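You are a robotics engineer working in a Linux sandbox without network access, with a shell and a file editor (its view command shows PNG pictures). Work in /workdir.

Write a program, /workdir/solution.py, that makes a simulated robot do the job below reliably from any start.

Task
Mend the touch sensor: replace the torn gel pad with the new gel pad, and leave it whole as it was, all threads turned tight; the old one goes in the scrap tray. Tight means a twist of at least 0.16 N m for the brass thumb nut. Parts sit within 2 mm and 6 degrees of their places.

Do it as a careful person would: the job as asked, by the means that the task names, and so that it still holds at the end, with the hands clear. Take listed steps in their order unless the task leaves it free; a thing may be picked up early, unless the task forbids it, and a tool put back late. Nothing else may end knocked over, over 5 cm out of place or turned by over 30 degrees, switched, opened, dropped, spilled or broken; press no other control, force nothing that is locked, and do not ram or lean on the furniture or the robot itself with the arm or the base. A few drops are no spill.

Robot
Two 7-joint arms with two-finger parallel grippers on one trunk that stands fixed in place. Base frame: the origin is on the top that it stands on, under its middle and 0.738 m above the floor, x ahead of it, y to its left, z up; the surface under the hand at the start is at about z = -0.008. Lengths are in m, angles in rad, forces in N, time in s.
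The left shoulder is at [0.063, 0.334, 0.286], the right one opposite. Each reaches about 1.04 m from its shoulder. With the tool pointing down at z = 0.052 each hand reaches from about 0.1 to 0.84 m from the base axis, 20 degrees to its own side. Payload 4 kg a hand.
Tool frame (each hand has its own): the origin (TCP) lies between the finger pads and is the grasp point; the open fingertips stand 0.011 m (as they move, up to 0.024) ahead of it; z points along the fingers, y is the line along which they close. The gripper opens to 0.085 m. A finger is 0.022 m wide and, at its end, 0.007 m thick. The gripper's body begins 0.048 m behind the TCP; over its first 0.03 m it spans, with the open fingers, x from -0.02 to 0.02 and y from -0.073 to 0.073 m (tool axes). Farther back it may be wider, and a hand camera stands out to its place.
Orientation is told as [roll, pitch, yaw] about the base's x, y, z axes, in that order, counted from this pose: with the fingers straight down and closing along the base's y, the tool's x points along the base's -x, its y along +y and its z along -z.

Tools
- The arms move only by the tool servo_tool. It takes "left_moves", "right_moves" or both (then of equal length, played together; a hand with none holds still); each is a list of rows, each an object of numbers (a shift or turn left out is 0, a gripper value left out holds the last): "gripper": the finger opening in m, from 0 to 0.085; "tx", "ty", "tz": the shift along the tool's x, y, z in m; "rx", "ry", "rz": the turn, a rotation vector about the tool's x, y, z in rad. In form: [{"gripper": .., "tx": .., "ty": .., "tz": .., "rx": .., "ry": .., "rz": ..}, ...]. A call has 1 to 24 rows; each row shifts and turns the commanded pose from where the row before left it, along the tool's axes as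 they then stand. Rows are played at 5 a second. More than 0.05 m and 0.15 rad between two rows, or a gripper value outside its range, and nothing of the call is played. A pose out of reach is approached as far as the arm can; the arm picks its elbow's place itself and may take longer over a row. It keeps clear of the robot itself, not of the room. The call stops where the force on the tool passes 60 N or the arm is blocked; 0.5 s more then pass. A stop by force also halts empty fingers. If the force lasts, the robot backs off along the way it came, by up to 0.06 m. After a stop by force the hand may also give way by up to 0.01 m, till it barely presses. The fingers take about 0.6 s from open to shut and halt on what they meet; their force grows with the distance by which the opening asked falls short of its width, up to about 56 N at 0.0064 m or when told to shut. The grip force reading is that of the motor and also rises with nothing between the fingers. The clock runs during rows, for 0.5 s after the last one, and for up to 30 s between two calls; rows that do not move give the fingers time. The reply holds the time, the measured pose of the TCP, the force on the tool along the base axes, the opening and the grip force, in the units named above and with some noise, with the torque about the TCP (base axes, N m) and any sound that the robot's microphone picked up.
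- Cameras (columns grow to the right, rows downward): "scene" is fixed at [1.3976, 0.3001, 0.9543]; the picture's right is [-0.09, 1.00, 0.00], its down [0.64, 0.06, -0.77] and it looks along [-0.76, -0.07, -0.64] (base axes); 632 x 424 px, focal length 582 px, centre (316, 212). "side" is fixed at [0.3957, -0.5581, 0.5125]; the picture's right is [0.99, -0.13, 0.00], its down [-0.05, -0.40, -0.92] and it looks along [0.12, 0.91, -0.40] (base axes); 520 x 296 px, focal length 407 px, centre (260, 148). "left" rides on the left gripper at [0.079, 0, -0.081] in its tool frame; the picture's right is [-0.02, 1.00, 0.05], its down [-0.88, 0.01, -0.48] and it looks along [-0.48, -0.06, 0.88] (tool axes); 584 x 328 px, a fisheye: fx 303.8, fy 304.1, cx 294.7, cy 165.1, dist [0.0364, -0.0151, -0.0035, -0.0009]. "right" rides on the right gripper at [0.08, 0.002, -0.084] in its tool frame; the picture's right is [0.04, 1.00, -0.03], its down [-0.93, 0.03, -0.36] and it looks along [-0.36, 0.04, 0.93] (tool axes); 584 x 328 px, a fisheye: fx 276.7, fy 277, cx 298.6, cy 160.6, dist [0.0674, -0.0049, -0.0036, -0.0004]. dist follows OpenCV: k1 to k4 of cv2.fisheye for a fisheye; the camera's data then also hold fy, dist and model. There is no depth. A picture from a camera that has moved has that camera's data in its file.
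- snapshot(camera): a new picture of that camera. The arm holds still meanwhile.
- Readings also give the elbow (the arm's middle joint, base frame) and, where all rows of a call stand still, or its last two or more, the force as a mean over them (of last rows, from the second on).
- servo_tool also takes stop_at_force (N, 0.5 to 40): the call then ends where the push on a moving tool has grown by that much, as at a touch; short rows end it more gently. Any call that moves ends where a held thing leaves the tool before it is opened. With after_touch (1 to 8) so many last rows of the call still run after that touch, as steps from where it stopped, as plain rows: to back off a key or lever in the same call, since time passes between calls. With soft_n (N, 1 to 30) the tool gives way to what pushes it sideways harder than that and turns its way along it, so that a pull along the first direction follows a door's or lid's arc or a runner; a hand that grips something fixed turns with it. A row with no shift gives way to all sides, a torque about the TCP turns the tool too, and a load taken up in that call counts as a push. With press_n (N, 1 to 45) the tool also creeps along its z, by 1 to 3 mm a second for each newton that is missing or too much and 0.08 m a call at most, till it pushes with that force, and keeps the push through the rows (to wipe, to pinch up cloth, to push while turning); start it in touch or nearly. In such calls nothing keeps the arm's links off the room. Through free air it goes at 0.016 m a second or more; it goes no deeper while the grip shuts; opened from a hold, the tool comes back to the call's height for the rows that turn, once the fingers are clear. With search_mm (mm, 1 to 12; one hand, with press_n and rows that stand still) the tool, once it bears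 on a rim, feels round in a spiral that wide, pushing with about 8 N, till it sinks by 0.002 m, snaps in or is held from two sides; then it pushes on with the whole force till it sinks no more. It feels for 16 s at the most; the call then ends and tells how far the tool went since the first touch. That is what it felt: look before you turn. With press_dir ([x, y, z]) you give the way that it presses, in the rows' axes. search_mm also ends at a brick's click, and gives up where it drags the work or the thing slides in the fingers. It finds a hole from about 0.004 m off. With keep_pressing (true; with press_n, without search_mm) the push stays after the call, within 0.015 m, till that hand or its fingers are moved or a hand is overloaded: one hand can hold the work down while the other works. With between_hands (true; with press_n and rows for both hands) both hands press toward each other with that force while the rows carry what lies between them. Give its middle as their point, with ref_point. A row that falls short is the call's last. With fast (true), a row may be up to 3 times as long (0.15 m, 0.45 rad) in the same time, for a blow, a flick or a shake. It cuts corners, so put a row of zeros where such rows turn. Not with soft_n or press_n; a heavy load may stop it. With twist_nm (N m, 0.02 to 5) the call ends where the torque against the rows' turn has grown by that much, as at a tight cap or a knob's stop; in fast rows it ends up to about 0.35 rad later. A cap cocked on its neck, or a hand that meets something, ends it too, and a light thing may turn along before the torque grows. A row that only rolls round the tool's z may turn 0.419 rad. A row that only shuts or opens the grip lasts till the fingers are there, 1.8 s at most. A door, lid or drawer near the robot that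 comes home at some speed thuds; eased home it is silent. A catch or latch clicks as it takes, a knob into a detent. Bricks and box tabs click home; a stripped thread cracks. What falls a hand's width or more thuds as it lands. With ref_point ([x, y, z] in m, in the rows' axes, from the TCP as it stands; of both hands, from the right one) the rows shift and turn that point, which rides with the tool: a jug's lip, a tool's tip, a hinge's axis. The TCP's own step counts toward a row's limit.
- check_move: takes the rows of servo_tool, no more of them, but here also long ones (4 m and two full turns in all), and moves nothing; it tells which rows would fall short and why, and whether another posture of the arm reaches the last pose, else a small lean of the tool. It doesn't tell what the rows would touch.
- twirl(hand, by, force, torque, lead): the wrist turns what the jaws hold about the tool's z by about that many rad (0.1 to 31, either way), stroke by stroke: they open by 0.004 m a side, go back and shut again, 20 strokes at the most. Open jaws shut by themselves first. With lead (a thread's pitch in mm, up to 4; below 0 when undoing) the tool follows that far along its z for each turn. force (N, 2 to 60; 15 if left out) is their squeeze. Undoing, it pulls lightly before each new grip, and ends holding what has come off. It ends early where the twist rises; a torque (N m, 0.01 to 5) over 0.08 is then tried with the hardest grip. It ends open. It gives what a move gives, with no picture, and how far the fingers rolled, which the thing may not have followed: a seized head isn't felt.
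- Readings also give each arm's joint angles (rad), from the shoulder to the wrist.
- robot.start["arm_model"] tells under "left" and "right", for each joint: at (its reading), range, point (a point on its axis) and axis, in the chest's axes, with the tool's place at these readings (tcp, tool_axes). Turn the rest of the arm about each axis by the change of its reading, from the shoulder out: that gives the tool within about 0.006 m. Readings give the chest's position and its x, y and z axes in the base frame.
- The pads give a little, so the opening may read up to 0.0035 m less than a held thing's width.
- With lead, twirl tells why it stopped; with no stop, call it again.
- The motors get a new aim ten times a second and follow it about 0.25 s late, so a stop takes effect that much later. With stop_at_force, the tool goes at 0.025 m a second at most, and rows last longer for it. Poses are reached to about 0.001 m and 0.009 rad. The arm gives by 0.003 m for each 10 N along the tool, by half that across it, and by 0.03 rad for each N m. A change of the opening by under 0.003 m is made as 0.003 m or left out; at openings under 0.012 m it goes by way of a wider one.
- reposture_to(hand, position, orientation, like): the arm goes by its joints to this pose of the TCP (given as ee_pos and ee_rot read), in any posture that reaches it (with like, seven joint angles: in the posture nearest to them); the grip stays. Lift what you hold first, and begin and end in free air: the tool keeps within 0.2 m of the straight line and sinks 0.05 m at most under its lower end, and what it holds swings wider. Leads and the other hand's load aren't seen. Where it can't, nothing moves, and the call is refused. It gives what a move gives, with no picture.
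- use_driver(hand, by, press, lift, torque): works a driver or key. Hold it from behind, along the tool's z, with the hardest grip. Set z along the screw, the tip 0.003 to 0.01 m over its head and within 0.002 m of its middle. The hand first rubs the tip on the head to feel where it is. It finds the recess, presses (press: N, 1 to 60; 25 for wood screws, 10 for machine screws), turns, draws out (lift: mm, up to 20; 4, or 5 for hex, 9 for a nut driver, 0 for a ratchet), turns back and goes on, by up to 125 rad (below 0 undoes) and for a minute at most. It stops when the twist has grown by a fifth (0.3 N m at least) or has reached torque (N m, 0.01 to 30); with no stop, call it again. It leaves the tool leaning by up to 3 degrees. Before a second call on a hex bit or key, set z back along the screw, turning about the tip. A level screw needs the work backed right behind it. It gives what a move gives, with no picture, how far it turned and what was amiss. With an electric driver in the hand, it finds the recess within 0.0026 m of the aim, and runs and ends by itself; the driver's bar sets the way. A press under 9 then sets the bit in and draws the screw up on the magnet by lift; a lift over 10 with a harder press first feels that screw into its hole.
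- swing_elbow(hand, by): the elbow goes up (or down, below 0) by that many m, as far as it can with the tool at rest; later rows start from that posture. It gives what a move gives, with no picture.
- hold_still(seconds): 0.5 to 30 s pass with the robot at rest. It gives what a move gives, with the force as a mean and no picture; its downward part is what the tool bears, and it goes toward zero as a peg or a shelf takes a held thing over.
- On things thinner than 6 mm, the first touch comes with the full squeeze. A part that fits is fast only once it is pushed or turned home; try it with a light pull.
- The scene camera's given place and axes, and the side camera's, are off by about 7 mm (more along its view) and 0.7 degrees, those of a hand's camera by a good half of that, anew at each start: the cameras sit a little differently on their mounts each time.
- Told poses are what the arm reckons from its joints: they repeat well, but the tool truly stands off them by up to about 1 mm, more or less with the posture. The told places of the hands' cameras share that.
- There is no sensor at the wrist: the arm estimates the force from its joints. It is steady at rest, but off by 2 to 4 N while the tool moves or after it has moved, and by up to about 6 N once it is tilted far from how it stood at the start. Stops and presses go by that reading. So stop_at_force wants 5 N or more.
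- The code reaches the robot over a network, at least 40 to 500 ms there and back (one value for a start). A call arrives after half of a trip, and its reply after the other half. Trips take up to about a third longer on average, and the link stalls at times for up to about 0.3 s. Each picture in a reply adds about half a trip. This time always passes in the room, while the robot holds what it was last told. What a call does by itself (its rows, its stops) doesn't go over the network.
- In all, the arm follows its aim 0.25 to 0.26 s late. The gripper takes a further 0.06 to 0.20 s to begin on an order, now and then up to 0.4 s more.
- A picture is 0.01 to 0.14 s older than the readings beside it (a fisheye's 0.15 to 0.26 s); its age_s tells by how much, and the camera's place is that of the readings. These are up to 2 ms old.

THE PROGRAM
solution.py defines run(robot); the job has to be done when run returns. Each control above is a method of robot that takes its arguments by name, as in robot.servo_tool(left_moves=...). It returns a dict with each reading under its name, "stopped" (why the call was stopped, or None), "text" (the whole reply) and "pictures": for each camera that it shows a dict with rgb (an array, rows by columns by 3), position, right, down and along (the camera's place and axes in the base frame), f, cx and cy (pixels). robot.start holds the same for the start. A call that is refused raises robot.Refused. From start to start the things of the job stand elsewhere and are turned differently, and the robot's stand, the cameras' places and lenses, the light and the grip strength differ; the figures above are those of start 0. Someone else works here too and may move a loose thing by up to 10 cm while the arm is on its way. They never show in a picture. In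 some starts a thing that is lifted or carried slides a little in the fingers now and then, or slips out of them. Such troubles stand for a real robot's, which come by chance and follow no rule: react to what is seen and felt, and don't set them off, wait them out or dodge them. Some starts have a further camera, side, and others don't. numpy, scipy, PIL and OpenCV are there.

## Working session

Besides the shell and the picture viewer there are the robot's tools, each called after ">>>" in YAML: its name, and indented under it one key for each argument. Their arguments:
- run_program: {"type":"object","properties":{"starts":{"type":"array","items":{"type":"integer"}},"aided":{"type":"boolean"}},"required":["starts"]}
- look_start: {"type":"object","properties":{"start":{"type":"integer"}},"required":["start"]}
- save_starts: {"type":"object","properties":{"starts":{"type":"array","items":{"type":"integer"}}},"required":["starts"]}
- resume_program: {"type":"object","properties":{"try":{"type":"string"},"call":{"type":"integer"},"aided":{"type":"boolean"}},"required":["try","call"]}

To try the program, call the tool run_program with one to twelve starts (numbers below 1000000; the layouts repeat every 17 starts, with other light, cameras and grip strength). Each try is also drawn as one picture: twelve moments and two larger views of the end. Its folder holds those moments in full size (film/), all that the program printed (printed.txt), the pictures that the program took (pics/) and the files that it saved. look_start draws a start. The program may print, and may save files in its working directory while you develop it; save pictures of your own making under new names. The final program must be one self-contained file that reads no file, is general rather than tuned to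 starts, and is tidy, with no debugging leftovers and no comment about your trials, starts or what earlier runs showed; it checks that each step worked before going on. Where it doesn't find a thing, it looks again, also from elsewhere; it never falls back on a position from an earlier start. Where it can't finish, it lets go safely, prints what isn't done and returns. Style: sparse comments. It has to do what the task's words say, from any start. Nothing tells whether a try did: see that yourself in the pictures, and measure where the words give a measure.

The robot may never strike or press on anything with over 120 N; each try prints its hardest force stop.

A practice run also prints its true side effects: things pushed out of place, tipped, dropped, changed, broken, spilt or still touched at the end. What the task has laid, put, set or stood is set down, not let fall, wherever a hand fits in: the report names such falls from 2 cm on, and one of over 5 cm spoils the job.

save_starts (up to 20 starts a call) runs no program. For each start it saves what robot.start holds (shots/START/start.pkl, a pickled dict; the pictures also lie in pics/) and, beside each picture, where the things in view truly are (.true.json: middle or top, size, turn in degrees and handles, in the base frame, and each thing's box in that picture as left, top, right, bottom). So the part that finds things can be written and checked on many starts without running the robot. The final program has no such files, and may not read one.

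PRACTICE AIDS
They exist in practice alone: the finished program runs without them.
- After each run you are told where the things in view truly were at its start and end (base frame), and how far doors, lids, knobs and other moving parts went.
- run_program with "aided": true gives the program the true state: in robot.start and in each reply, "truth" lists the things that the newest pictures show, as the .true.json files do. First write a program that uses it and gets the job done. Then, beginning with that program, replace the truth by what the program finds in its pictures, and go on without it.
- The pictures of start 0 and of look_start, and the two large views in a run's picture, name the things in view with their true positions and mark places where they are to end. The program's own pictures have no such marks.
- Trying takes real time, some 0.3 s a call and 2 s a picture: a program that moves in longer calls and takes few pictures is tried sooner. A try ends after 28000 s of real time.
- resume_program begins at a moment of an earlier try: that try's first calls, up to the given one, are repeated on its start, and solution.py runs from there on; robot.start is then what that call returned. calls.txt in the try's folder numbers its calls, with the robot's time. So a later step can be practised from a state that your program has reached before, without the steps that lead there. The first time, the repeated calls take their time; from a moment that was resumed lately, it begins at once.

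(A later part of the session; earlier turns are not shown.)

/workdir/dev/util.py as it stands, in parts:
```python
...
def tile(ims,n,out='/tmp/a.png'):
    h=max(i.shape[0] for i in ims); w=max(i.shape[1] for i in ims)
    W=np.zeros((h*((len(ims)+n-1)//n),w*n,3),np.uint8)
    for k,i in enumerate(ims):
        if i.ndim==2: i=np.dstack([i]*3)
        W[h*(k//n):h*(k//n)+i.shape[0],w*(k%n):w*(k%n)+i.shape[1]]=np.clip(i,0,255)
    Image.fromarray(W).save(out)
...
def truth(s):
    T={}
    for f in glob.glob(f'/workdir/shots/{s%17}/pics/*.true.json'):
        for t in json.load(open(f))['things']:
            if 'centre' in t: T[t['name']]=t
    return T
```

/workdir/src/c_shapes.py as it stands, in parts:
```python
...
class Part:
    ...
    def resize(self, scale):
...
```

View /tmp/a.png

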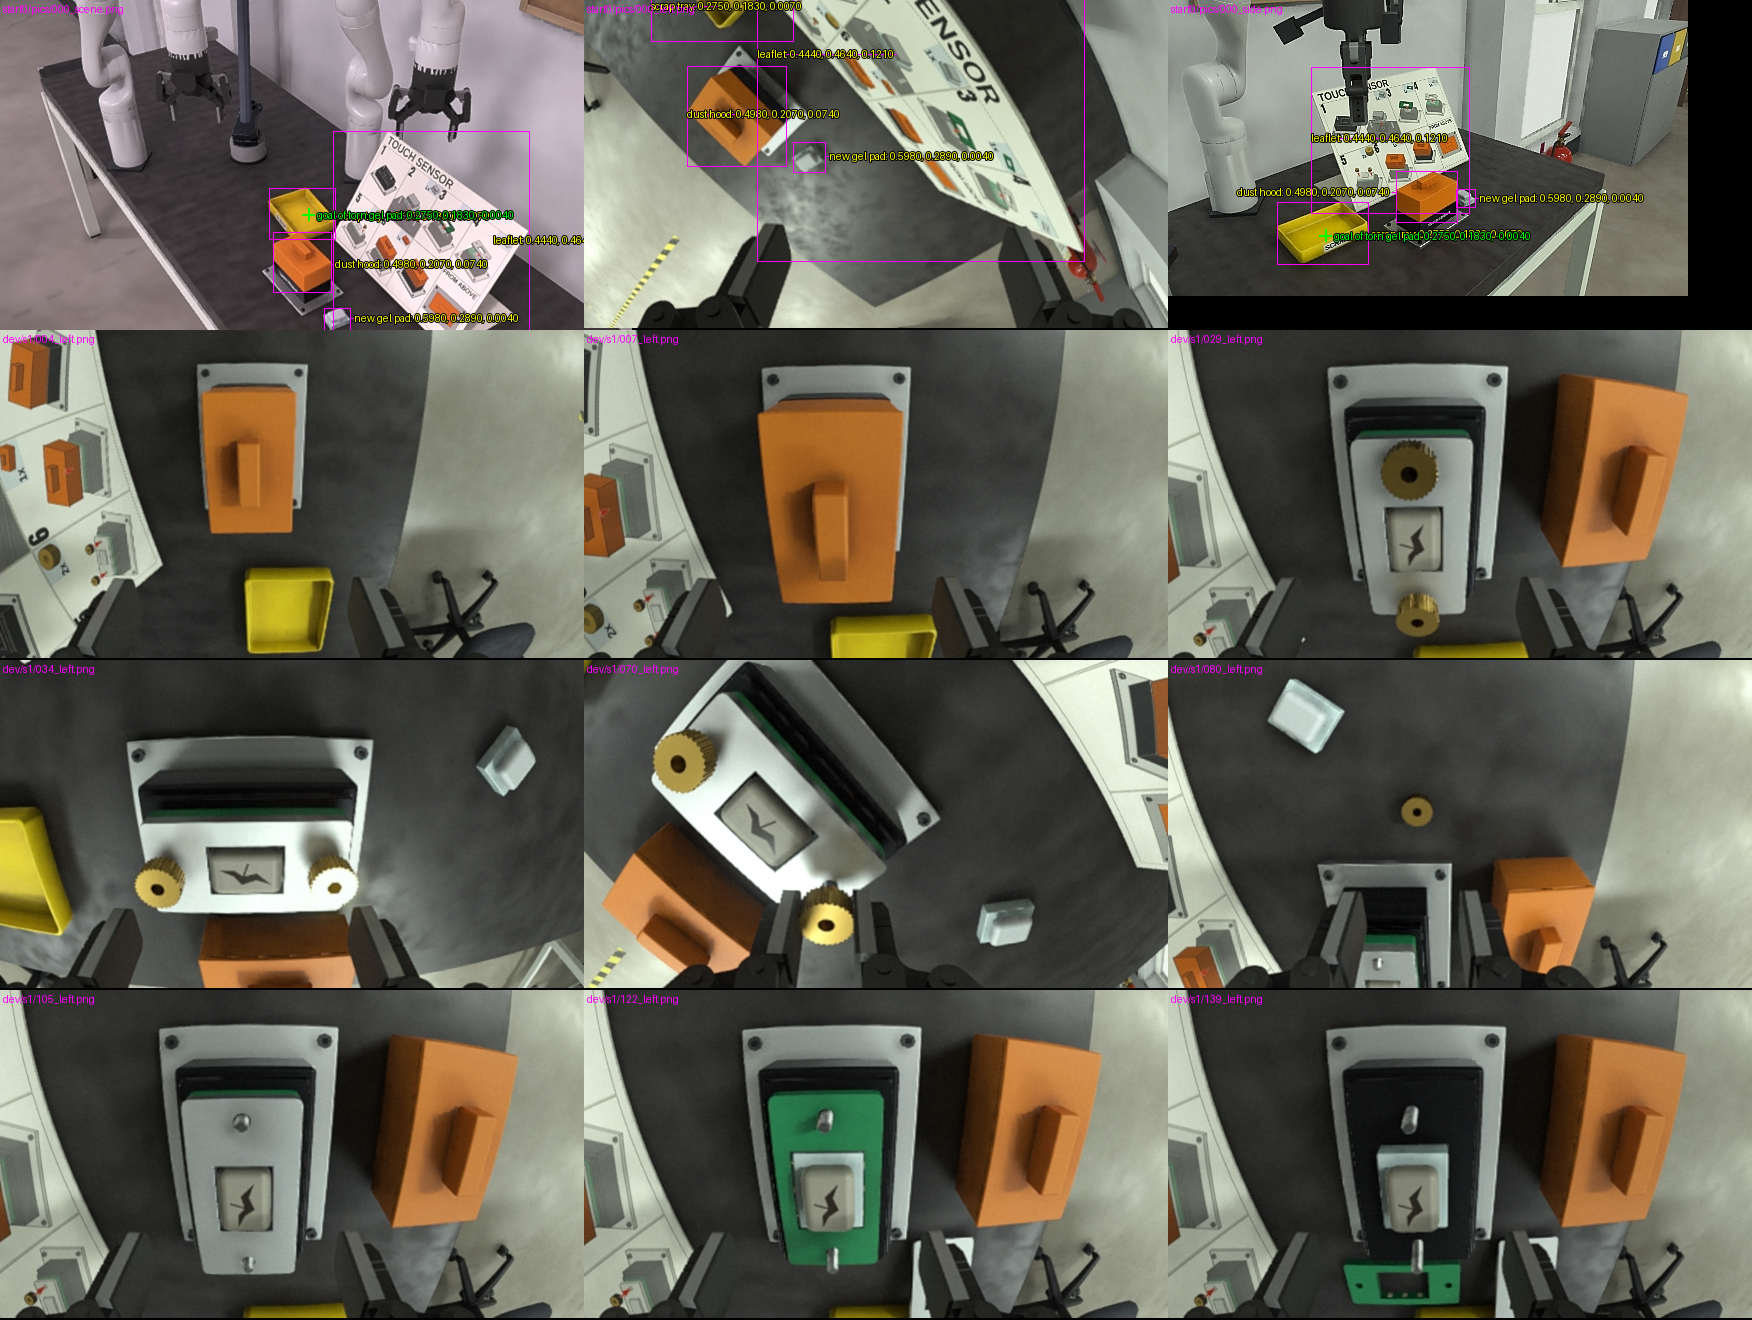

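```bash
cd /workdir; df -h . | tail -1; python3 - <<'E'
import pickle,pprint
d=pickle.load(open('shots/0/start.pkl','rb'))
print([k for k in d])
pprint.pprint(d['arm_model'],width=200,compact=True)
print({k:v for k,v in d['pictures']['left'].items() if k!='rgb'})
E
ls runs/007_start1 runs/007_start1/pics | head -60; cut -c1-260 runs/007_start1/printed.txt | head -70; cat dev/x3.py | head -60
```

```text
/dev/vda        252G  1.6G   80G   2% /
['stopped', 'text', 't', 'left_ee_pos', 'left_ee_rot', 'left_contact_force', 'left_moment', 'left_finger_gap', 'left_grasp_force', 'left_joint angles', 'left_elbow', 'right_ee_pos', 'right_ee_rot', 'right_contact_force', 'right_moment', 'right_finger_gap', 'right_grasp_force', 'right_joint angles', 'right_elbow', 'chest position', 'chest axes', 'pictures', 'arm_model']
{'left': {'at': [0.599, 0.37612, 1.29102, 1.44653, -0.35971, 1.58598, -2.47435],
          'axis': [[0.0, 0.0, -1.0], [0.5638, 0.8259, 0.0], [0.3034, -0.2071, 0.9301], [-0.5826, 0.7321, 0.3531], [0.7858, 0.6183, 0.0147], [-0.6184, 0.7859, 0.0012], [-0.0012, 0.0006, -1.0]],
          'point': [[0.06, 0.33, -0.1283], [0.063, 0.3344, 0.0], [0.1305, 0.2961, 0.1957], [0.198, 0.2479, 0.3891], [0.3655, 0.3721, 0.3899], [0.4488, 0.4375, 0.3915], [0.4488, 0.4374, 0.224]],
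          'range': [[-3.05433, 3.05433], [-2.19911, 2.19911], [-3.05433, 3.05433], [0.03491, 2.53073], [-3.05433, 3.05433], [-2.04204, 2.04204], [-3.05433, 3.05433]],
          'slides': [False, False, False, False, False, False, False],
          'tcp': [0.4486, 0.4375, 0.082],
          'tool_axes': [[-1.0, 0.0006, 0.0012], [0.0006, 1.0, 0.0006], [-0.0012, 0.0006, -1.0]]},
 'right': {'at': [0.77824, 0.31835, 0.00279, 1.36363, -0.0014, 1.45997, 2.36579],
           'axis': [[0.0, 0.0, 1.0], [-0.7021, 0.7121, 0.0], [-0.2229, -0.2198, -0.9498], [-0.7002, 0.714, -0.0009], [-0.7096, -0.6958, 0.1109], [-0.7001, 0.7141, 0.0004], [0.0006, 0.0, 1.0]],
           'point': [[0.06, -0.33, -0.1283], [0.0638, -0.3338, 0.0], [0.1151, -0.2921, 0.1998], [0.1576, -0.2414, 0.3996], [0.301, -0.0918, 0.3765], [0.3761, -0.0179, 0.3648],
                     [0.3758, -0.0178, 0.1973]],
           'range': [[-3.05433, 3.05433], [-2.19911, 2.19911], [-3.05433, 3.05433], [0.03491, 2.53073], [-3.05433, 3.05433], [-2.04204, 2.04204], [-3.05433, 3.05433]],
           'slides': [False, False, False, False, False, False, False],
           'tcp': [0.3757, -0.0178, 0.0553],
           'tool_axes': [[-1.0, 0.0003, 0.0006], [0.0002, 1.0, 0.0], [-0.0006, 0.0, -1.0]]}}
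{'position': array([0.3692, 0.4376, 0.45  ]), 'right': array([ 0.0185,  0.9984, -0.0536]), 'down': array([0.8781, 0.0094, 0.4785]), 'along': array([ 0.4782, -0.056 , -0.8765]), 'f': 303.8, 'cx': 294.7, 'cy': 165.1, 'fy': 304.1, 'dist': array([ 0.0364, -0.0151, -0.0035, -0.0009]), 'model': 'fisheye', 'age_s': 0.225}
runs/007_start1:
calls.txt
film
film.png
h.pkl
on.pkl
pics
printed.txt
solution.py
t.pkl
tw.pkl

runs/007_start1/pics:
103_left.json
103_left.png
111_left.json
111_left.png
113_left.json
113_left.png
115_left.json
115_left.png
120_left.json
120_left.png
126_left.json
126_left.png
137_left.json
137_left.png
139_left.json
139_left.png
142_left.json
142_left.png
145_left.json
145_left.png
148_left.json
148_left.png
153_left.json
153_left.png
158_left.json
158_left.png
163_left.json
163_left.png
169_left.json
169_left.png
174_left.json
174_left.png
185_left.json
185_left.png
187_left.json
187_left.png
190_left.json
190_left.png
192_left.json
192_left.png
194_left.json
194_left.png
197_left.json
197_left.png
go [0.6632 0.3768 0.14  ] t 427.4 [0.6631 0.3767 0.141 ] [0.0, -0.002, -2.3] F [-0.7 -0.2 -0.6] M [-0.14, -0.01, -0.02] gap 0.0364 0.0 q7 -0.627 []
go [0.6632 0.3768 0.0238] t 429.5 [0.6633 0.3766 0.0232] [0.0, -0.004, -2.3] F [-2.5 -1.6  2.7] M [0.19, -0.33, 0.05] gap 0.0364 0.0 q7 -0.6 []
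grip t 431.2 [0.6635 0.3766 0.0244] [0.0, -0.004, -2.3] F [-2.3 -1.1  2.3] M [0.15, -0.29, 0.02] gap 0.0224 46.8 q7 -0.6 []
go [0.6632 0.3768 0.125 ] t 432.4 [0.6627 0.3767 0.1245] [0.005, 0.003, -2.301] F [-1.4 -1.2  0.5] M [0.16, -0.15, -0.06] gap 0.0 34.5 q7 -0.623 ['stopped in row 3 (left hand): the held thing left the tool']
go [0.5816 0.3309 0.125 ] t 433.9 [0.5813 0.3309 0.1254] [0.0, 0.0, -2.299] F [-1.1 -0.3  1.2] M [0.13, 0.01, -0.07] gap 0.0 34.7 q7 -0.675 []
go [0.5816 0.3309 0.113 ] t 435.9 [0.5818 0.33   0.112 ] [0.0, -0.002, -2.299] F [-0.6 -1.2  2.9] M [0.22, 0.01, -0.05] gap 0.0 35.5 q7 -0.672 []
snap h
ON [0.5816 0.3309 0.098 ] t 439.8 [0.5815 0.3302 0.1004] [0.0, -0.002, -2.299] F [-0.9 -1.3  5.8] M [0.22, 0.03, 0.05] gap 0.0 34.2 q7 -0.667 []
snap on
TW t 442.3 [0.5815 0.3302 0.1004] [0.0, -0.002, -2.299] F [-0.3 -1.3  3.5] M [0.21, 0.03, 0.04] gap 0.0 35.0 q7 -0.667 ['fingers rolled: 0.0', 'strokes: 0', 'stopped: the jaws are shut, and hold nothing']
snap tw
go [0.5815 0.3302 0.1004] t 443.4 [0.5815 0.3302 0.1004] [0.0, -0.002, -2.299] F [-0.2 -1.3  3.4] M [0.22, 0.03, 0.04] gap 0.0 34.8 q7 -0.667 []
grip t 444.7 [0.5815 0.3302 0.1004] [0.0, -0.002, -2.299] F [-0.2 -1.3  3.4] M [0.21, 0.03, 0.04] gap 0.0 34.9 q7 -0.667 []
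TWIST0.15 t 449.4 [0.5816 0.3305 0.1005] [-0.002, 0.005, -2.705] F [-1.1 -0.8  1.2] M [0.05, 0.03, -0.03] gap 0.0 35.4 q7 -0.337 []
TWISTrest t 450.5 [0.5816 0.3303 0.1004] [-0.002, 0.005, -2.705] F [-1.  -0.7  1.2] M [0.04, 0.03, -0.02] gap 0.0 34.6 q7 -0.337 []
snap t
grip t 452.5 [0.5816 0.3304 0.1004] [-0.002, 0.005, -2.705] F [-1.1 -0.6  0.9] M [0.06, 0.0, -0.03] gap 0.032 0.0 q7 -0.337 []
grip t 454.2 [0.5816 0.3303 0.1004] [-0.002, 0.005, -2.705] F [-1.  -0.4  1. ] M [0.01, -0.01, 0.01] gap 0.0 37.6 q7 -0.337 []
TWIST0.25 t 458.9 [0.5814 0.3299 0.1004] [-0.005, 0.005, -3.105] F [-0.6  0.7  1.3] M [-0.18, 0.05, -0.04] gap 0.0 38.3 q7 -0.012 []
TWISTrest t 459.9 [0.5814 0.3298 0.1004] [-0.005, 0.005, -3.105] F [-0.7  0.7  1.3] M [-0.19, 0.05, -0.03] gap 0.0 37.0 q7 -0.012 []
snap t
grip t 461.7 [0.5814 0.3298 0.1003] [-0.005, 0.005, -3.105] F [-0.5  1.   1. ] M [-0.2, 0.09, -0.01] gap 0.032 0.1 q7 -0.012 []
grip t 463.4 [0.5814 0.3298 0.1004] [-0.005, 0.005, -3.105] F [-0.3  1.2  0.9] M [-0.16, 0.04, 0.07] gap 0.0 37.1 q7 -0.012 []
grip t 465.1 [0.5814 0.3298 0.1003] [-0.005, 0.005, -3.105] F [-0.2  1.3  0.3] M [-0.23, 0.04, 0.07] gap 0.036 0.0 q7 -0.012 []
go [0.5816 0.3309 0.14  ] t 467.0 [0.5819 0.3309 0.1397] [0.0, 0.0, -2.3] F [-2.5  0.3  0.4] M [-0.08, -0.33, -0.05] gap 0.036 0.0 q7 -0.686 []
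go [0.708  0.3353 0.14  ] t 468.5 [0.7081 0.3355 0.1402] [-0.004, -0.002, -2.302] F [-3.1 -0.9  0. ] M [-0.04, -0.4, 0.08] gap 0.036 0.1 q7 -0.723 []
go [0.708  0.3353 0.0238] t 470.6 [0.708  0.3344 0.0235] [0.0, 0.0, -2.304] F [-1.7  0.6  1.5] M [-0.11, -0.21, -0.03] gap 0.036 0.0 q7 -0.703 []
grip t 473.0 [0.7084 0.3345 0.0242] [0.002, 0.0, -2.304] F [-0.3  0.   3.1] M [-0.07, -0.08, -0.08] gap 0.0224 47.0 q7 -0.703 []
go [0.708  0.3353 0.125 ] t 474.3 [0.7068 0.3357 0.1241] [0.002, 0.001, -2.293] F [-0.5 -0.6  0.3] M [-0.03, 0.03, 0.0] gap 0.0224 46.6 q7 -0.728 []
go [0.5276 0.2692 0.125 ] t 476.1 [0.5273 0.2701 0.1247] [0.005, 0.0, -2.304] F [-1.3 -1.3  0.8] M [0.3, -0.13, 0.01] gap 0.0224 47.1 q7 -0.799 []
go [0.5276 0.2692 0.113 ] t 477.8 [0.5282 0.2698 0.1133] [-0.003, 0.0, -2.304] F [-1.8 -0.3  0.8] M [-0.02, -0.14, -0.01] gap 0.0224 46.9 q7 -0.801 []
snap h
ON [0.5276 0.2692 0.098 ] t 481.3 [0.527  0.2694 0.1042] [-0.005, -0.001, -2.304] F [-1.2  1.1  1.2] M [-0.19, -0.01, 0.05] gap 0.022 46.5 q7 -0.799 ['stopped in row 12 (left hand): TOUCH']
snap on
TW t 490.5 [0.527  0.2697 0.1039] [0.003, 0.0, 0.983] F [-0.5 -0.2  2.4] M [0.17, -0.01, 0.11] gap 0.034 0.0 q7 1.627 ['fingers rolled: 3.002', 'strokes: 2']
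snap tw
     brass thumb nut [0.527, 0.27, 0.082] -112.0 0 [0.074, 0.089]
TW t 550.4 [0.5269 0.2694 0.1015] [0.012, 0.002, -0.592] F [-1.9 -0.2  0.9] M [0.09, -0.21, -0.07] gap 0.0328 0.0 q7 2.92 ['fingers rolled: 14.137', 'strokes: 6']
snap tw
TW t 626.9 [0.5269 0.2694 0.0993] [-0.005, -0.014, 1.639] F [-2.  -0.6  0.5] M [0.07, -0.2, -0.04] gap 0.0328 0.1 q7 1.07 ['fingers rolled: 14.137', 'strokes: 7', 'stopped: the twist at the wrist rose to the torque asked for']
snap tw
     brass thumb nut [0.527, 0.27, 0.077] 48.0 0 [0.069, 0.085]
go [0.5269 0.2694 0.0993] t 631.3 [0.5273 0.2694 0.0993] [0.0, -0.002, -2.297] F [-0.7 -0.9  1.2] M [0.1, -0.02, -0.05] gap 0.0328 0.1 q7 -0.799 []
grip t 632.8 [0.5271 0.2696 0.0995] [-0.002, -0.002, -2.299] F [-1.4 -0.6  2.3] M [0.23, 0.2, 0.01] gap 0.0224 46.4 q7 -0.798 []
TWIST0.2 t 637.0 [0.5271 0.2696 0.0995] [-0.002, 0.0, -2.587] F [-0.7 -0.1  2.5] M [0.12, 0.11, -0.09] gap 0.022 46.4 q7 -0.569 ['stopped in row 16 (left hand): the torque grew by the amount asked']
TWISTrest t 638.1 [0.5271 0.2696 0.0995] [0.0, 0.0, -2.581] F [-0.1 -0.6  2.1] M [0.26, 0.18, -0.08] gap 0.022 46.7 q7 -0.572 []
snap t
grip t 639.9 [0.5271 0.2696 0.0994] [0.0, 0.0, -2.579] F [-0.4 -0.6  1.6] M [0.1, 0.04, -0.02] gap 0.032 0.0 q7 -0.572 []
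grip t 641.4 [0.5271 0.2696 0.0994] [0.0, 0.0, -2.579] F [-0.6 -0.5  1.6] M [-0.08, -0.11, -0.03] gap 0.022 46.7 q7 -0.572 []
TWIST0.3 t 642.5 [0.5271 0.2696 0.0994] [0.0, 0.0, -2.595] F [-1.4 -0.5  1.9] M [0.03, -0.13, 0.05] gap 0.022 47.2 q7 -0.56 ['stopped in row 3 (left hand): the torque grew by the amount asked']
TWISTrest t 643.6 [0.5271 0.2696 0.0994] [0.0, 0.0, -2.592] F [-1.4 -0.4  2.4] M [0.01, -0.02, 0.18] gap 0.022 46.9 q7 -0.562 []
snap t
grip t 645.5 [0.5271 0.2696 0.0994] [0.0, 0.0, -2.592] F [-0.9 -0.8  1.5] M [0.15, -0.05, 0.03] gap 0.032 0.1 q7 -0.562 []
grip t 647.2 [0.5271 0.2696 0.0994] [0.0, -0.002, -2.59] F [-1.2 -0.8  3. ] M [0.29, 0.08, 0.19] gap 0.022 46.2 q7 -0.562 []
TWIST0.4 t 654.7 [0.5273 0.2696 0.0993] [-0.002, 0.0, -2.983] F [-1.5 -1.2  1.6] M [0.22, -0.19, 0.0] gap 0.0224 47.0 q7 -0.25 []
TWISTrest t 655.8 [0.5273 0.2695 0.0993] [-0.002, 0.0, -2.988] F [-1.4 -1.2  1.7] M [0.32, -0.11, -0.19] gap 0.0224 46.8 q7 -0.246 []
snap t
grip t 657.6 [0.5273 0.2695 0.0992] [-0.002, 0.0, -2.988] F [-1.6 -0.7  1.4] M [0.13, -0.21, -0.06] gap 0.0324 0.1 q7 -0.244 []
grip t 659.1 [0.5273 0.2695 0.0992] [-0.002, 0.0, -2.99] F [-1.7 -0.4  1.4] M [-0.03, -0.28, 0.06] gap 0.0224 46.7 q7 -0.246 []
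TWIST0.5 t 665.3 [0.5272 0.2694 0.0992] [-0.002, 0.002, 2.902] F [-1.2 -1.5  0.6] M [0.21, -0.22, 0.17] gap 0.0224 46.9 q7 0.07 []
TWISTrest t 666.4 [0.5272 0.2694 0.0992] [-0.002, 0.002, 2.897] F [-1.3 -0.8  0.8] M [-0.18, -0.17, 0.02] gap 0.0224 46.6 q7 0.073 []
snap t
grip t 668.2 [0.5272 0.2695 0.0991] [-0.002, 0.002, 2.889] F [-1.1 -0.5  0.6] M [0.0, -0.15, -0.03] gap 0.032 0.1 q7 0.08 []
grip t 669.9 [0.5272 0.2695 0.0991] [-0.002, 0.002, 2.89] F [-1.1 -0.8  0.9] M [0.16, -0.15, -0.08] gap 0.0224 46.5 q7 0.08 []
TWIST0.7 t 675.8 [0.5269 0.2696 0.0991] [-0.002, 0.002, 2.497] F [-2.3 -0.7  0.9] M [0.08, -0.22, 0.26] gap 0.022 47.0 q7 0.394 []
TWISTrest t 676.9 [0.5269 0.2696 0.0991] [-0.004, 0.002, 2.492] F [-2.3 -0.7  0.2] M [0.23, -0.46, 0.03] gap 0.022 46.9 q7 0.398 []
snap t
grip t 678.7 [0.5268 0.2696 0.099 ] [-0.004, 0.002, 2.49] F [-2.  -0.5  0.3] M [0.08, -0.28, -0.04] gap 0.032 0.1 q7 0.4 []
grip t 680.3 [0.5268 0.2696 0.099 ] [-0.002, 0.002, 2.492] F [-1.7 -0.4  0.8] M [-0.1, -0.1, 0.09] gap 0.022 46.4 q7 0.398 []
grip t 681.8 [0.5268 0.2696 0.099 ] [-0.002, 0.002, 2.492] F [-2.  -0.7  0.2] M [0.1, -0.29, -0.04] gap 0.036 0.1 q7 0.398 []
def run(robot):
    a=Arm(robot,'left')
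    c=np.array([0.5543,0.3003,0]); yaw=np.radians(48)-np.pi; z0=-0.006
    u=np.array([np.cos(yaw),np.sin(yaw),0]); v=np.array([-u[1],u[0],0]); Z=np.array([0,0,1.])
    R=down(yaw)
    for name,zt,q,w in (('plate',0.0625,c+0.135*u+0.09*v,0.053),('ring',0.054,c+0.135*u-0.02*v,0.053),('torn',0.055,np.array([0.421,0.086,0]),0.035)):
        a.watch=[name]
        a.go(c+0.11*Z,R,grip=w+0.014)
        a.go(c+(zt+tip(w))*Z,R,step=0.01,hold=1); a.snap(name+'a')
        a.grip(w-0.008); a.snap(name+'b')
        a.go(a.p+0.03*Z,step=0.003,hold=1); a.snap(name+'c')
        R2=R if name!='ring' else down(yaw+np.pi/2)
        a.go(q+a.p[2]*Z,R2)
        a.go(q+0.035*Z,R2); a.snap(name+'d')
        a.go(q+0.005*Z,R2,step=0.002,stop_at_force=6)
        a.grip(w+0.012)
        a.go(q+0.12*Z,R2); a.snap(name+'e')
        a.go(c+0.12*Z,R,grip=0.075,hold=1); a.snap(name+'f')
    a.go(c+0.085*Z+0.04*u,R,hold=1); a.snap('b1')
    R2=down(yaw+np.pi/2)
    a.go(c+0.085*Z,R2,hold=1); a.snap('b2')
    a.go(c+0.12*Z,R,hold=1)
    R3=down(yaw-np.pi/2)@Rot.from_euler('y',-0.5).as_matrix()
    a.go(c+0.11*Z,R3,hold=1); a.snap('b3')
    a.go(c+0.12*Z,R,hold=1)
    print('.'*3000)
```

```bash
cd /workdir/dev; python3 - <<'E'
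from util import *
for s in range(17):
    T=truth(s); d=pickle.load(open(f'../shots/{s}/start.pkl','rb'))
    print(s,' | '.join(f"{n.split()[-1]} {T[n]['centre'][0]:.3f} {T[n]['centre'][1]:.3f} y{T[n]['yaw']:.0f}" for n in ('dust hood','scrap tray','new gel pad','leaflet') if n in T), T['leaflet']['size'], 's=%.3f'%(T['dust hood']['size'][0]/.1188), np.round(d['left_ee_pos'],2),np.round(d['right_ee_pos'],2))
print(list(T))
E
```

```text
0 hood 0.498 0.207 y40 | tray 0.275 0.183 y34 | pad 0.598 0.289 y-59 | leaflet 0.444 0.464 y38 [0.407, 0.187, 0.257] s=1.002 [0.45 0.44 0.37] [ 0.38 -0.02  0.34]
1 hood 0.554 0.300 y48 | tray 0.421 0.086 y47 | pad 0.652 0.484 y101 | leaflet 0.385 0.497 y57 [0.435, 0.199, 0.275] s=1.027 [0.37 0.56 0.33] [0.38 0.03 0.37]Traceback (most recent call last):
  File "<stdin>", line 4, in <module>
KeyError: 'leaflet'
```

```bash
cd /workdir/dev; python3 - <<'E'
from util import *
ims=[]
for s in range(17):
    T=truth(s); d=pickle.load(open(f'../shots/{s}/start.pkl','rb'))
    print(s,' | '.join(f"{n.split()[-1]} {T[n]['centre'][0]:.3f} {T[n]['centre'][1]:.3f} y{T[n]['yaw']:.0f}" for n in T), 's=%.3f'%(T['dust hood']['size'][0]/.1188), np.round(d['left_ee_pos'],2),np.round(d['right_ee_pos'],2))
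    im=cv2.resize(d['pictures']['scene']['rgb'],None,fx=.6,fy=.6,interpolation=cv2.INTER_AREA); cv2.putText(im,str(s),(5,25),0,0.9,(255,0,255),2); ims.append(im)
tile(ims,5)
E
cat x4.py; cut -c1-330 ../runs/005_start15/printed.txt | head -50
```

```text
0 pad 0.598 0.289 y-59 | hood 0.498 0.207 y40 | leaflet 0.444 0.464 y38 | tray 0.275 0.183 y34 s=1.002 [0.45 0.44 0.37] [ 0.38 -0.02  0.34]
1 pad 0.652 0.484 y101 | hood 0.554 0.300 y48 | leaflet 0.385 0.497 y57 | tray 0.421 0.086 y47 s=1.027 [0.37 0.56 0.33] [0.38 0.03 0.37]
2 pad 0.054 0.070 y-155 | hood 0.162 -0.005 y130 | tray 0.271 -0.175 y157 s=1.002 [0.44 0.14 0.35] [ 0.42 -0.19  0.37]
3 pad 0.745 0.341 y66 | hood 0.590 0.299 y41 | leaflet 0.419 0.450 y41 | tray 0.405 0.148 y48 s=0.934 [0.43 0.47 0.38] [ 0.38 -0.    0.33]
4 pad 0.601 0.404 y54 | hood 0.486 0.305 y46 | leaflet 0.362 0.569 y41 | tray 0.331 0.193 y11 s=0.934 [0.4  0.49 0.31] [0.37 0.07 0.33]
5 pad 0.549 0.465 y112 | hood 0.447 0.285 y47 | leaflet 0.304 0.542 y49 | tray 0.368 0.054 y71 s=1.010 [0.47 0.58 0.32] [0.38 0.01 0.33]
6 pad 0.672 0.230 y-131 | hood 0.541 0.237 y41 | leaflet 0.400 0.517 y56 | tray 0.397 0.063 y49 s=0.926 [0.44 0.44 0.3 ] [ 0.38 -0.03  0.31]
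7 pad 0.622 0.400 y143 | hood 0.520 0.268 y52 | leaflet 0.387 0.527 y61 | tray 0.458 0.053 y71 s=1.044 [0.44 0.57 0.29] [0.37 0.05 0.27]
8 pad 0.727 0.504 y-15 | hood 0.547 0.422 y51 | leaflet 0.264 0.556 y44 | tray 0.492 0.221 y50 s=0.968 [0.43 0.46 0.38] [0.37 0.06 0.33]
9 pad 0.776 0.507 y-173 | hood 0.651 0.345 y41 | leaflet 0.432 0.485 y30 | tray 0.501 0.148 y18 s=0.943 [0.43 0.55 0.34] [0.37 0.06 0.3 ]
10 pad 0.527 0.596 y78 | hood 0.575 0.415 y52 | leaflet 0.344 0.618 y61 | tray 0.433 0.230 y55 s=1.069 [0.37 0.5  0.32] [0.38 0.   0.33]
11 pad 0.274 -0.577 y60 | hood 0.336 -0.449 y-46 | leaflet 0.546 -0.274 y-56 | tray 0.196 -0.259 y-70 s=0.960 [ 0.46 -0.06  0.37] [ 0.37 -0.46  0.35]
12 pad 0.594 0.458 y-108 | hood 0.597 0.287 y40 | leaflet 0.373 0.511 y31 | tray 0.436 0.180 y52 s=1.077 [0.47 0.48 0.37] [0.38 0.   0.32]
13 pad 0.710 0.489 y81 | hood 0.609 0.386 y45 | leaflet 0.328 0.507 y30 | tray 0.540 0.197 y37 s=1.077 [0.41 0.61 0.32] [0.37 0.07 0.37]
14 pad 0.716 0.314 y-67 | hood 0.514 0.247 y45 | tray 0.320 0.104 y7 | leaflet 0.435 0.506 y59 s=0.993 [0.32 0.33 0.39] [ 0.38 -0.01  0.32]
15 pad 0.107 0.212 y-75 | hood 0.144 0.065 y96 | tray 0.216 -0.158 y95 s=1.044 [0.38 0.39 0.34] [ 0.38 -0.03  0.29]
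16 pad 0.666 0.185 y-118 | hood 0.615 0.300 y42 | leaflet 0.403 0.456 y58 | tray 0.473 0.060 y-2 s=0.960 [0.42 0.35 0.36] [0.38 0.01 0.39]
def chk(a,path):
    rows=[]; p=a.p; R=a.R
    for q,Q in path:
        rows.append(dict(zip(['tx','ty','tz','rx','ry','rz'],map(float,[*(R.T@(np.array(q)-p)),*Rot.from_matrix(R.T@Q).as_rotvec()])))); p=np.array(q); R=Q
    t=time.time()
    try: d=a.r.check_move(**{a.h+'_moves':rows})
    except a.r.Refused as e: d={'refused':str(e)}
    return d,time.time()-t
def run(robot):
    print('wall',time.time())
    T=things(robot.start)
    a=Arm(robot,'left'); b=Arm(robot,'right')
    b.go([0.25,-0.6,0.4],down(-1.2))
    h=T['dust hood']; c=np.array(h['centre']); c[2]=0; Z=np.array([0,0,1.])
    try:
        d=robot.reposture_to(hand='left',position=[0.33,0.1,0.33],orientation=[0,0,np.pi]); a.take(d); a.show('rep'); print(d['left_joint angles'])
    except robot.Refused as e: print('refused',e)
    print('wall',time.time())
    a.snap('a0')
    yaw=np.radians(h['yaw'])
    g=np.array(T['new gel pad']['centre']); g[2]=0; gy=np.radians(T['new gel pad']['yaw'])
    for nm,q,y0,z in (('hood',c,yaw,0.08),('pad',g,gy,0.025)):
        for k in range(8):
            y=y0+k*np.pi/4
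            print(nm,round(np.degrees(y)%360),chk(a,[(a.p,down(y)),(q+0.2*Z,down(y)),(q+z*Z,down(y))]))
    a.go([0.2,0.05,0.3],down(np.pi),hold=1); a.snap('a1')
    a.go([0.25,-0.1,0.3],down(np.pi*0.8)@Rot.from_euler('y',-0.4).as_matrix(),hold=1); a.snap('a2')
    a.go([0.25,0.15,0.3],down(np.pi*1.2)@Rot.from_euler('y',-0.6).as_matrix(),hold=1); a.snap('a3')
    a.go([0.3,0.05,0.25],down(np.pi),hold=1); a.snap('a4','side'); a.snap('a5','scene')
    if h['yaw']>100:
        for i in range(3): a.servo([{'tx':0.}],'still')
        for i in range(5): a.servo([{'tx':0.0003}],'x+0.3')
        for i in range(5): a.servo([{'tx':-0.0003}],'x-0.3')
        for i in range(4): a.servo([{'ty':0.001}],'y+1')
        for i in range(4): a.servo([{'rz':0.004}],'rz')
        for i in range(4): a.servo([{'tz':0.001}]*5,'z5')
        for i in range(4): a.servo([{'tz':0.02*(-1)**i}],'z20')
        for i in range(2): a.servo([{'tx':0.}],'still')
    else:
        t=time.time()
        a.servo([{'rz':0.4}]*5,'spin'); print(a.d['left_joint angles'])
        a.servo([{'rz':-0.4}]*12,'spin'); print(a.d['left_joint angles'])
        a.servo([{'rz':0.4}]*12,'spin',fast=True); print(a.d['left_joint angles'])
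        a.servo([{'rz':-0.4}]*6,'spin',twist_nm=0.3); print(a.d['left_joint angles'])
        a.servo([{'gripper':0.03}],'grip')
        a.servo([{'gripper':0.02}],'grip')
        print('real',time.time()-t)
    print('wall',time.time())
    print('.'*3000)
wall 1799127315.037304
go [ 0.25 -0.6   0.4 ] t 3.8 [ 0.2501 -0.6     0.4007] [0.002, 0.004, -1.195] F [1.1 0.5 1.6] M [-0.13, 0.13, -0.03] gap 0.0853 0.2 q7 2.951 []
rep t 14.1 [0.3304 0.1001 0.3297] [0.0, 0.004, 3.138] F [ 0.8 -0.5  0.7] M [0.14, 0.13, -0.16] gap 0.0853 0.0 q7 -0.653 []
[1.018, 0.106, 0.356, 1.679, -0.035, 1.36, -0.653]
wall 1799127326.8815928
snap a0
hood 96 ({'stopped': None, 'text': 'every row is in reach', 'every row is in reach': '', 'truth': [{'name': 'new gel pad', 'centre': [0.107, 0.212, 0.004], 'size': [0.046, 0.036, 0.025], 'yaw': -75.0, 'tilt': 0, 'foot_top_z': [-0.009, 0.017]}, {'name': 'dust hood', 'centre': [0.144, 0.065, 0.077], 'size': [0.124, 0.074, 0.071], 
hood 141 ({'stopped': None, 'text': 'every row is in reach', 'every row is in reach': '', 'truth': [{'name': 'new gel pad', 'centre': [0.107, 0.212, 0.004], 'size': [0.046, 0.036, 0.025], 'yaw': -75.0, 'tilt': 0, 'foot_top_z': [-0.009, 0.017]}, {'name': 'dust hood', 'centre': [0.144, 0.065, 0.077], 'size': [0.124, 0.074, 0.071],
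hood 186 ({'stopped': None, 'text': 'every row is in reach', 'every row is in reach': '', 'truth': [{'name': 'new gel pad', 'centre': [0.107, 0.212, 0.004], 'size': [0.046, 0.036, 0.025], 'yaw': -75.0, 'tilt': 0, 'foot_top_z': [-0.009, 0.017]}, {'name': 'dust hood', 'centre': [0.144, 0.065, 0.077], 'size': [0.124, 0.074, 0.071],
hood 231 ({'stopped': None, 'text': 'every row is in reach', 'every row is in reach': '', 'truth': [{'name': 'new gel pad', 'centre': [0.107, 0.212, 0.004], 'size': [0.046, 0.036, 0.025], 'yaw': -75.0, 'tilt': 0, 'foot_top_z': [-0.009, 0.017]}, {'name': 'dust hood', 'centre': [0.144, 0.065, 0.077], 'size': [0.124, 0.074, 0.071],
hood 276 ({'stopped': None, 'text': 'every row is in reach', 'every row is in reach': '', 'truth': [{'name': 'new gel pad', 'centre': [0.107, 0.212, 0.004], 'size': [0.046, 0.036, 0.025], 'yaw': -75.0, 'tilt': 0, 'foot_top_z': [-0.009, 0.017]}, {'name': 'dust hood', 'centre': [0.144, 0.065, 0.077], 'size': [0.124, 0.074, 0.071],
hood 321 ({'stopped': None, 'text': 'every row is in reach', 'every row is in reach': '', 'truth': [{'name': 'new gel pad', 'centre': [0.107, 0.212, 0.004], 'size': [0.046, 0.036, 0.025], 'yaw': -75.0, 'tilt': 0, 'foot_top_z': [-0.009, 0.017]}, {'name': 'dust hood', 'centre': [0.144, 0.065, 0.077], 'size': [0.124, 0.074, 0.071],
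hood 6 ({'stopped': None, 'text': 'every row is in reach', 'every row is in reach': '', 'truth': [{'name': 'new gel pad', 'centre': [0.107, 0.212, 0.004], 'size': [0.046, 0.036, 0.025], 'yaw': -75.0, 'tilt': 0, 'foot_top_z': [-0.009, 0.017]}, {'name': 'dust hood', 'centre': [0.144, 0.065, 0.077], 'size': [0.124, 0.074, 0.071], '
hood 51 ({'stopped': None, 'text': 'every row is in reach', 'every row is in reach': '', 'truth': [{'name': 'new gel pad', 'centre': [0.107, 0.212, 0.004], 'size': [0.046, 0.036, 0.025], 'yaw': -75.0, 'tilt': 0, 'foot_top_z': [-0.009, 0.017]}, {'name': 'dust hood', 'centre': [0.144, 0.065, 0.077], 'size': [0.124, 0.074, 0.071], 
pad 285 ({'stopped': None, 'text': "left hand would fall short: row 2, 3 (row 2: the arm would meet the robot's body; short by 0.021 m and 0.0 rad; no clear posture reaches the last pose from here; it does with the tool turned by [0.262, 0.454, 0.0] rad about the base axes)", 'left hand would fall short': "row 2, 3 (row 2: the a
pad 330 ({'stopped': None, 'text': "left hand would fall short: row 2, 3 (row 2: the arm would meet the robot's body; short by 0.069 m and 0.0 rad; no clear posture reaches the last pose from here; it does with the tool turned by [0.262, 0.454, 0.0] rad about the base axes)", 'left hand would fall short': "row 2, 3 (row 2: the a
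pad 15 ({'stopped': None, 'text': 'left hand would fall short: row 3 (row 3: joint 4 at its end (1 is at the shoulder); short by 0.159 m and 0.0 rad; no clear posture reaches the last pose from here; it does with the tool turned by [0.262, 0.454, 0.0] rad about the base axes)', 'left hand would fall short': 'row 3 (row 3: joint 
pad 60 ({'stopped': None, 'text': 'left hand would fall short: row 3 (row 3: joint 4 at its end (1 is at the shoulder); short by 0.152 m and 0.0 rad; no clear posture reaches the last pose from here; it does with the tool turned by [0.262, 0.454, 0.0] rad about the base axes)', 'left hand would fall short': 'row 3 (row 3: joint 
pad 105 ({'stopped': None, 'text': 'left hand would fall short: row 3 (row 3: joint 4 at its end (1 is at the shoulder); short by 0.152 m and 0.0 rad; no clear posture reaches the last pose from here; it does with the tool turned by [0.262, 0.454, 0.0] rad about the base axes)', 'left hand would fall short': 'row 3 (row 3: joint
pad 150 ({'stopped': None, 'text': 'left hand would fall short: row 3 (row 3: joint 4 at its end (1 is at the shoulder); short by 0.152 m and 0.0 rad; no clear posture reaches the last pose from here; it does with the tool turned by [0.454, -0.262, 0.0] rad about the base axes)', 'left hand would fall short': 'row 3 (row 3: join
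pad 195 ({'stopped': None, 'text': 'left hand would fall short: row 3 (row 3: joint 4 at its end (1 is at the shoulder); short by 0.159 m and 0.0 rad; no clear posture reaches the last pose from here; it does with the tool turned by [0.506, 0.14, 0.0] rad about the base axes)', 'left hand would fall short': 'row 3 (row 3: joint 
pad 240 ({'stopped': None, 'text': 'left hand would fall short: row 3 (row 3: joint 4 at its end (1 is at the shoulder); short by 0.152 m and 0.0 rad; no clear posture reaches the last pose from here; it does with the tool turned by [0.262, 0.454, 0.0] rad about the base axes)', 'left hand would fall short': 'row 3 (row 3: joint
go [0.2  0.05 0.3 ] t 20.4 [0.1995 0.0493 0.3008] [0.004, -0.002, 3.14] F [ 1.9  1.2 -1.7] M [-0.04, 0.36, -0.04] gap 0.0853 0.1 q7 -1.094 []
snap a1
go [ 0.25 -0.1   0.3 ] t 23.0 [ 0.2508 -0.0994  0.2992] [0.0, -0.405, 2.515] F [ 0.8 -0.2 -0.5] M [0.12, 0.02, -0.14] gap 0.0853 0.0 q7 -0.436 []
snap a2
go [0.25 0.15 0.3 ] t 26.4 [0.249  0.1496 0.3006] [0.002, -0.602, -2.513] F [ 0.1 -0.9  0.9] M [0.17, -0.09, -0.23] gap 0.0853 0.1 q7 -0.682 []
snap a3
go [0.3  0.05 0.25] t 29.1 [0.3005 0.0497 0.2492] [-0.004, 0.005, -3.14] F [2.1 0.6 0.2] M [0.09, 0.36, -0.12] gap 0.0853 0.1 q7 -0.852 []
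snap a4
snap a5
spin t 32.2 [0.3006 0.0508 0.2494] [-0.007, -0.004, 1.141] F [ 2.2  0.5 -0.6] M [-0.03, 0.34, -0.13] gap 0.0853 0.0 q7 0.522 []
[-0.049, 0.555, -1.375, 1.798, 0.578, 1.276, 0.522]
spin t 36.7 [0.3009 0.0502 0.2499] [0.003, -0.002, -0.332] F [ 0.3 -0.2 -0.7] M [-0.02, 0.1, -0.14] gap 0.0853 0.1 q7 -2.621 []
[1.812, 0.934, 1.922, 1.847, -0.859, 1.672, -2.621]
spin t 41.2 [0.3015 0.0504 0.2492] [-0.003, -0.002, 1.142] F [ 0.3 -0.1  0.2] M [0.07, 0.09, -0.19] gap 0.0853 0.1 q7 0.4 []
[-0.068, 0.668, -1.515, 1.794, 0.689, 1.361, 0.4]
spin t 43.8 [0.3005 0.0502 0.2496] [-0.002, 0.005, -2.739] F [ 1.4 -0.9  1.4] M [0.18, 0.26, -0.16] gap 0.0853 0.2 q7 -1.206 []
[1.059, 0.206, 0.239, 1.826, -0.049, 1.117, -1.206]
grip t 45.4 [0.3005 0.0502 0.2496] [-0.002, 0.005, -2.739] F [ 1.3 -0.9  1.4] M [0.16, 0.26, -0.13] gap 0.0304 0.0 q7 -1.208 []
grip t 46.5 [0.3005 0.0502 0.2496] [-0.002, 0.005, -2.739] F [ 1.1 -1.1  1.5] M [0.2, 0.23, -0.14] gap 0.0203 0.1 q7 -1.208 []
real 13.441568374633789
wall 1799127361.1010268
..........................................................................................................................................................................................................................................................................................................................................
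```

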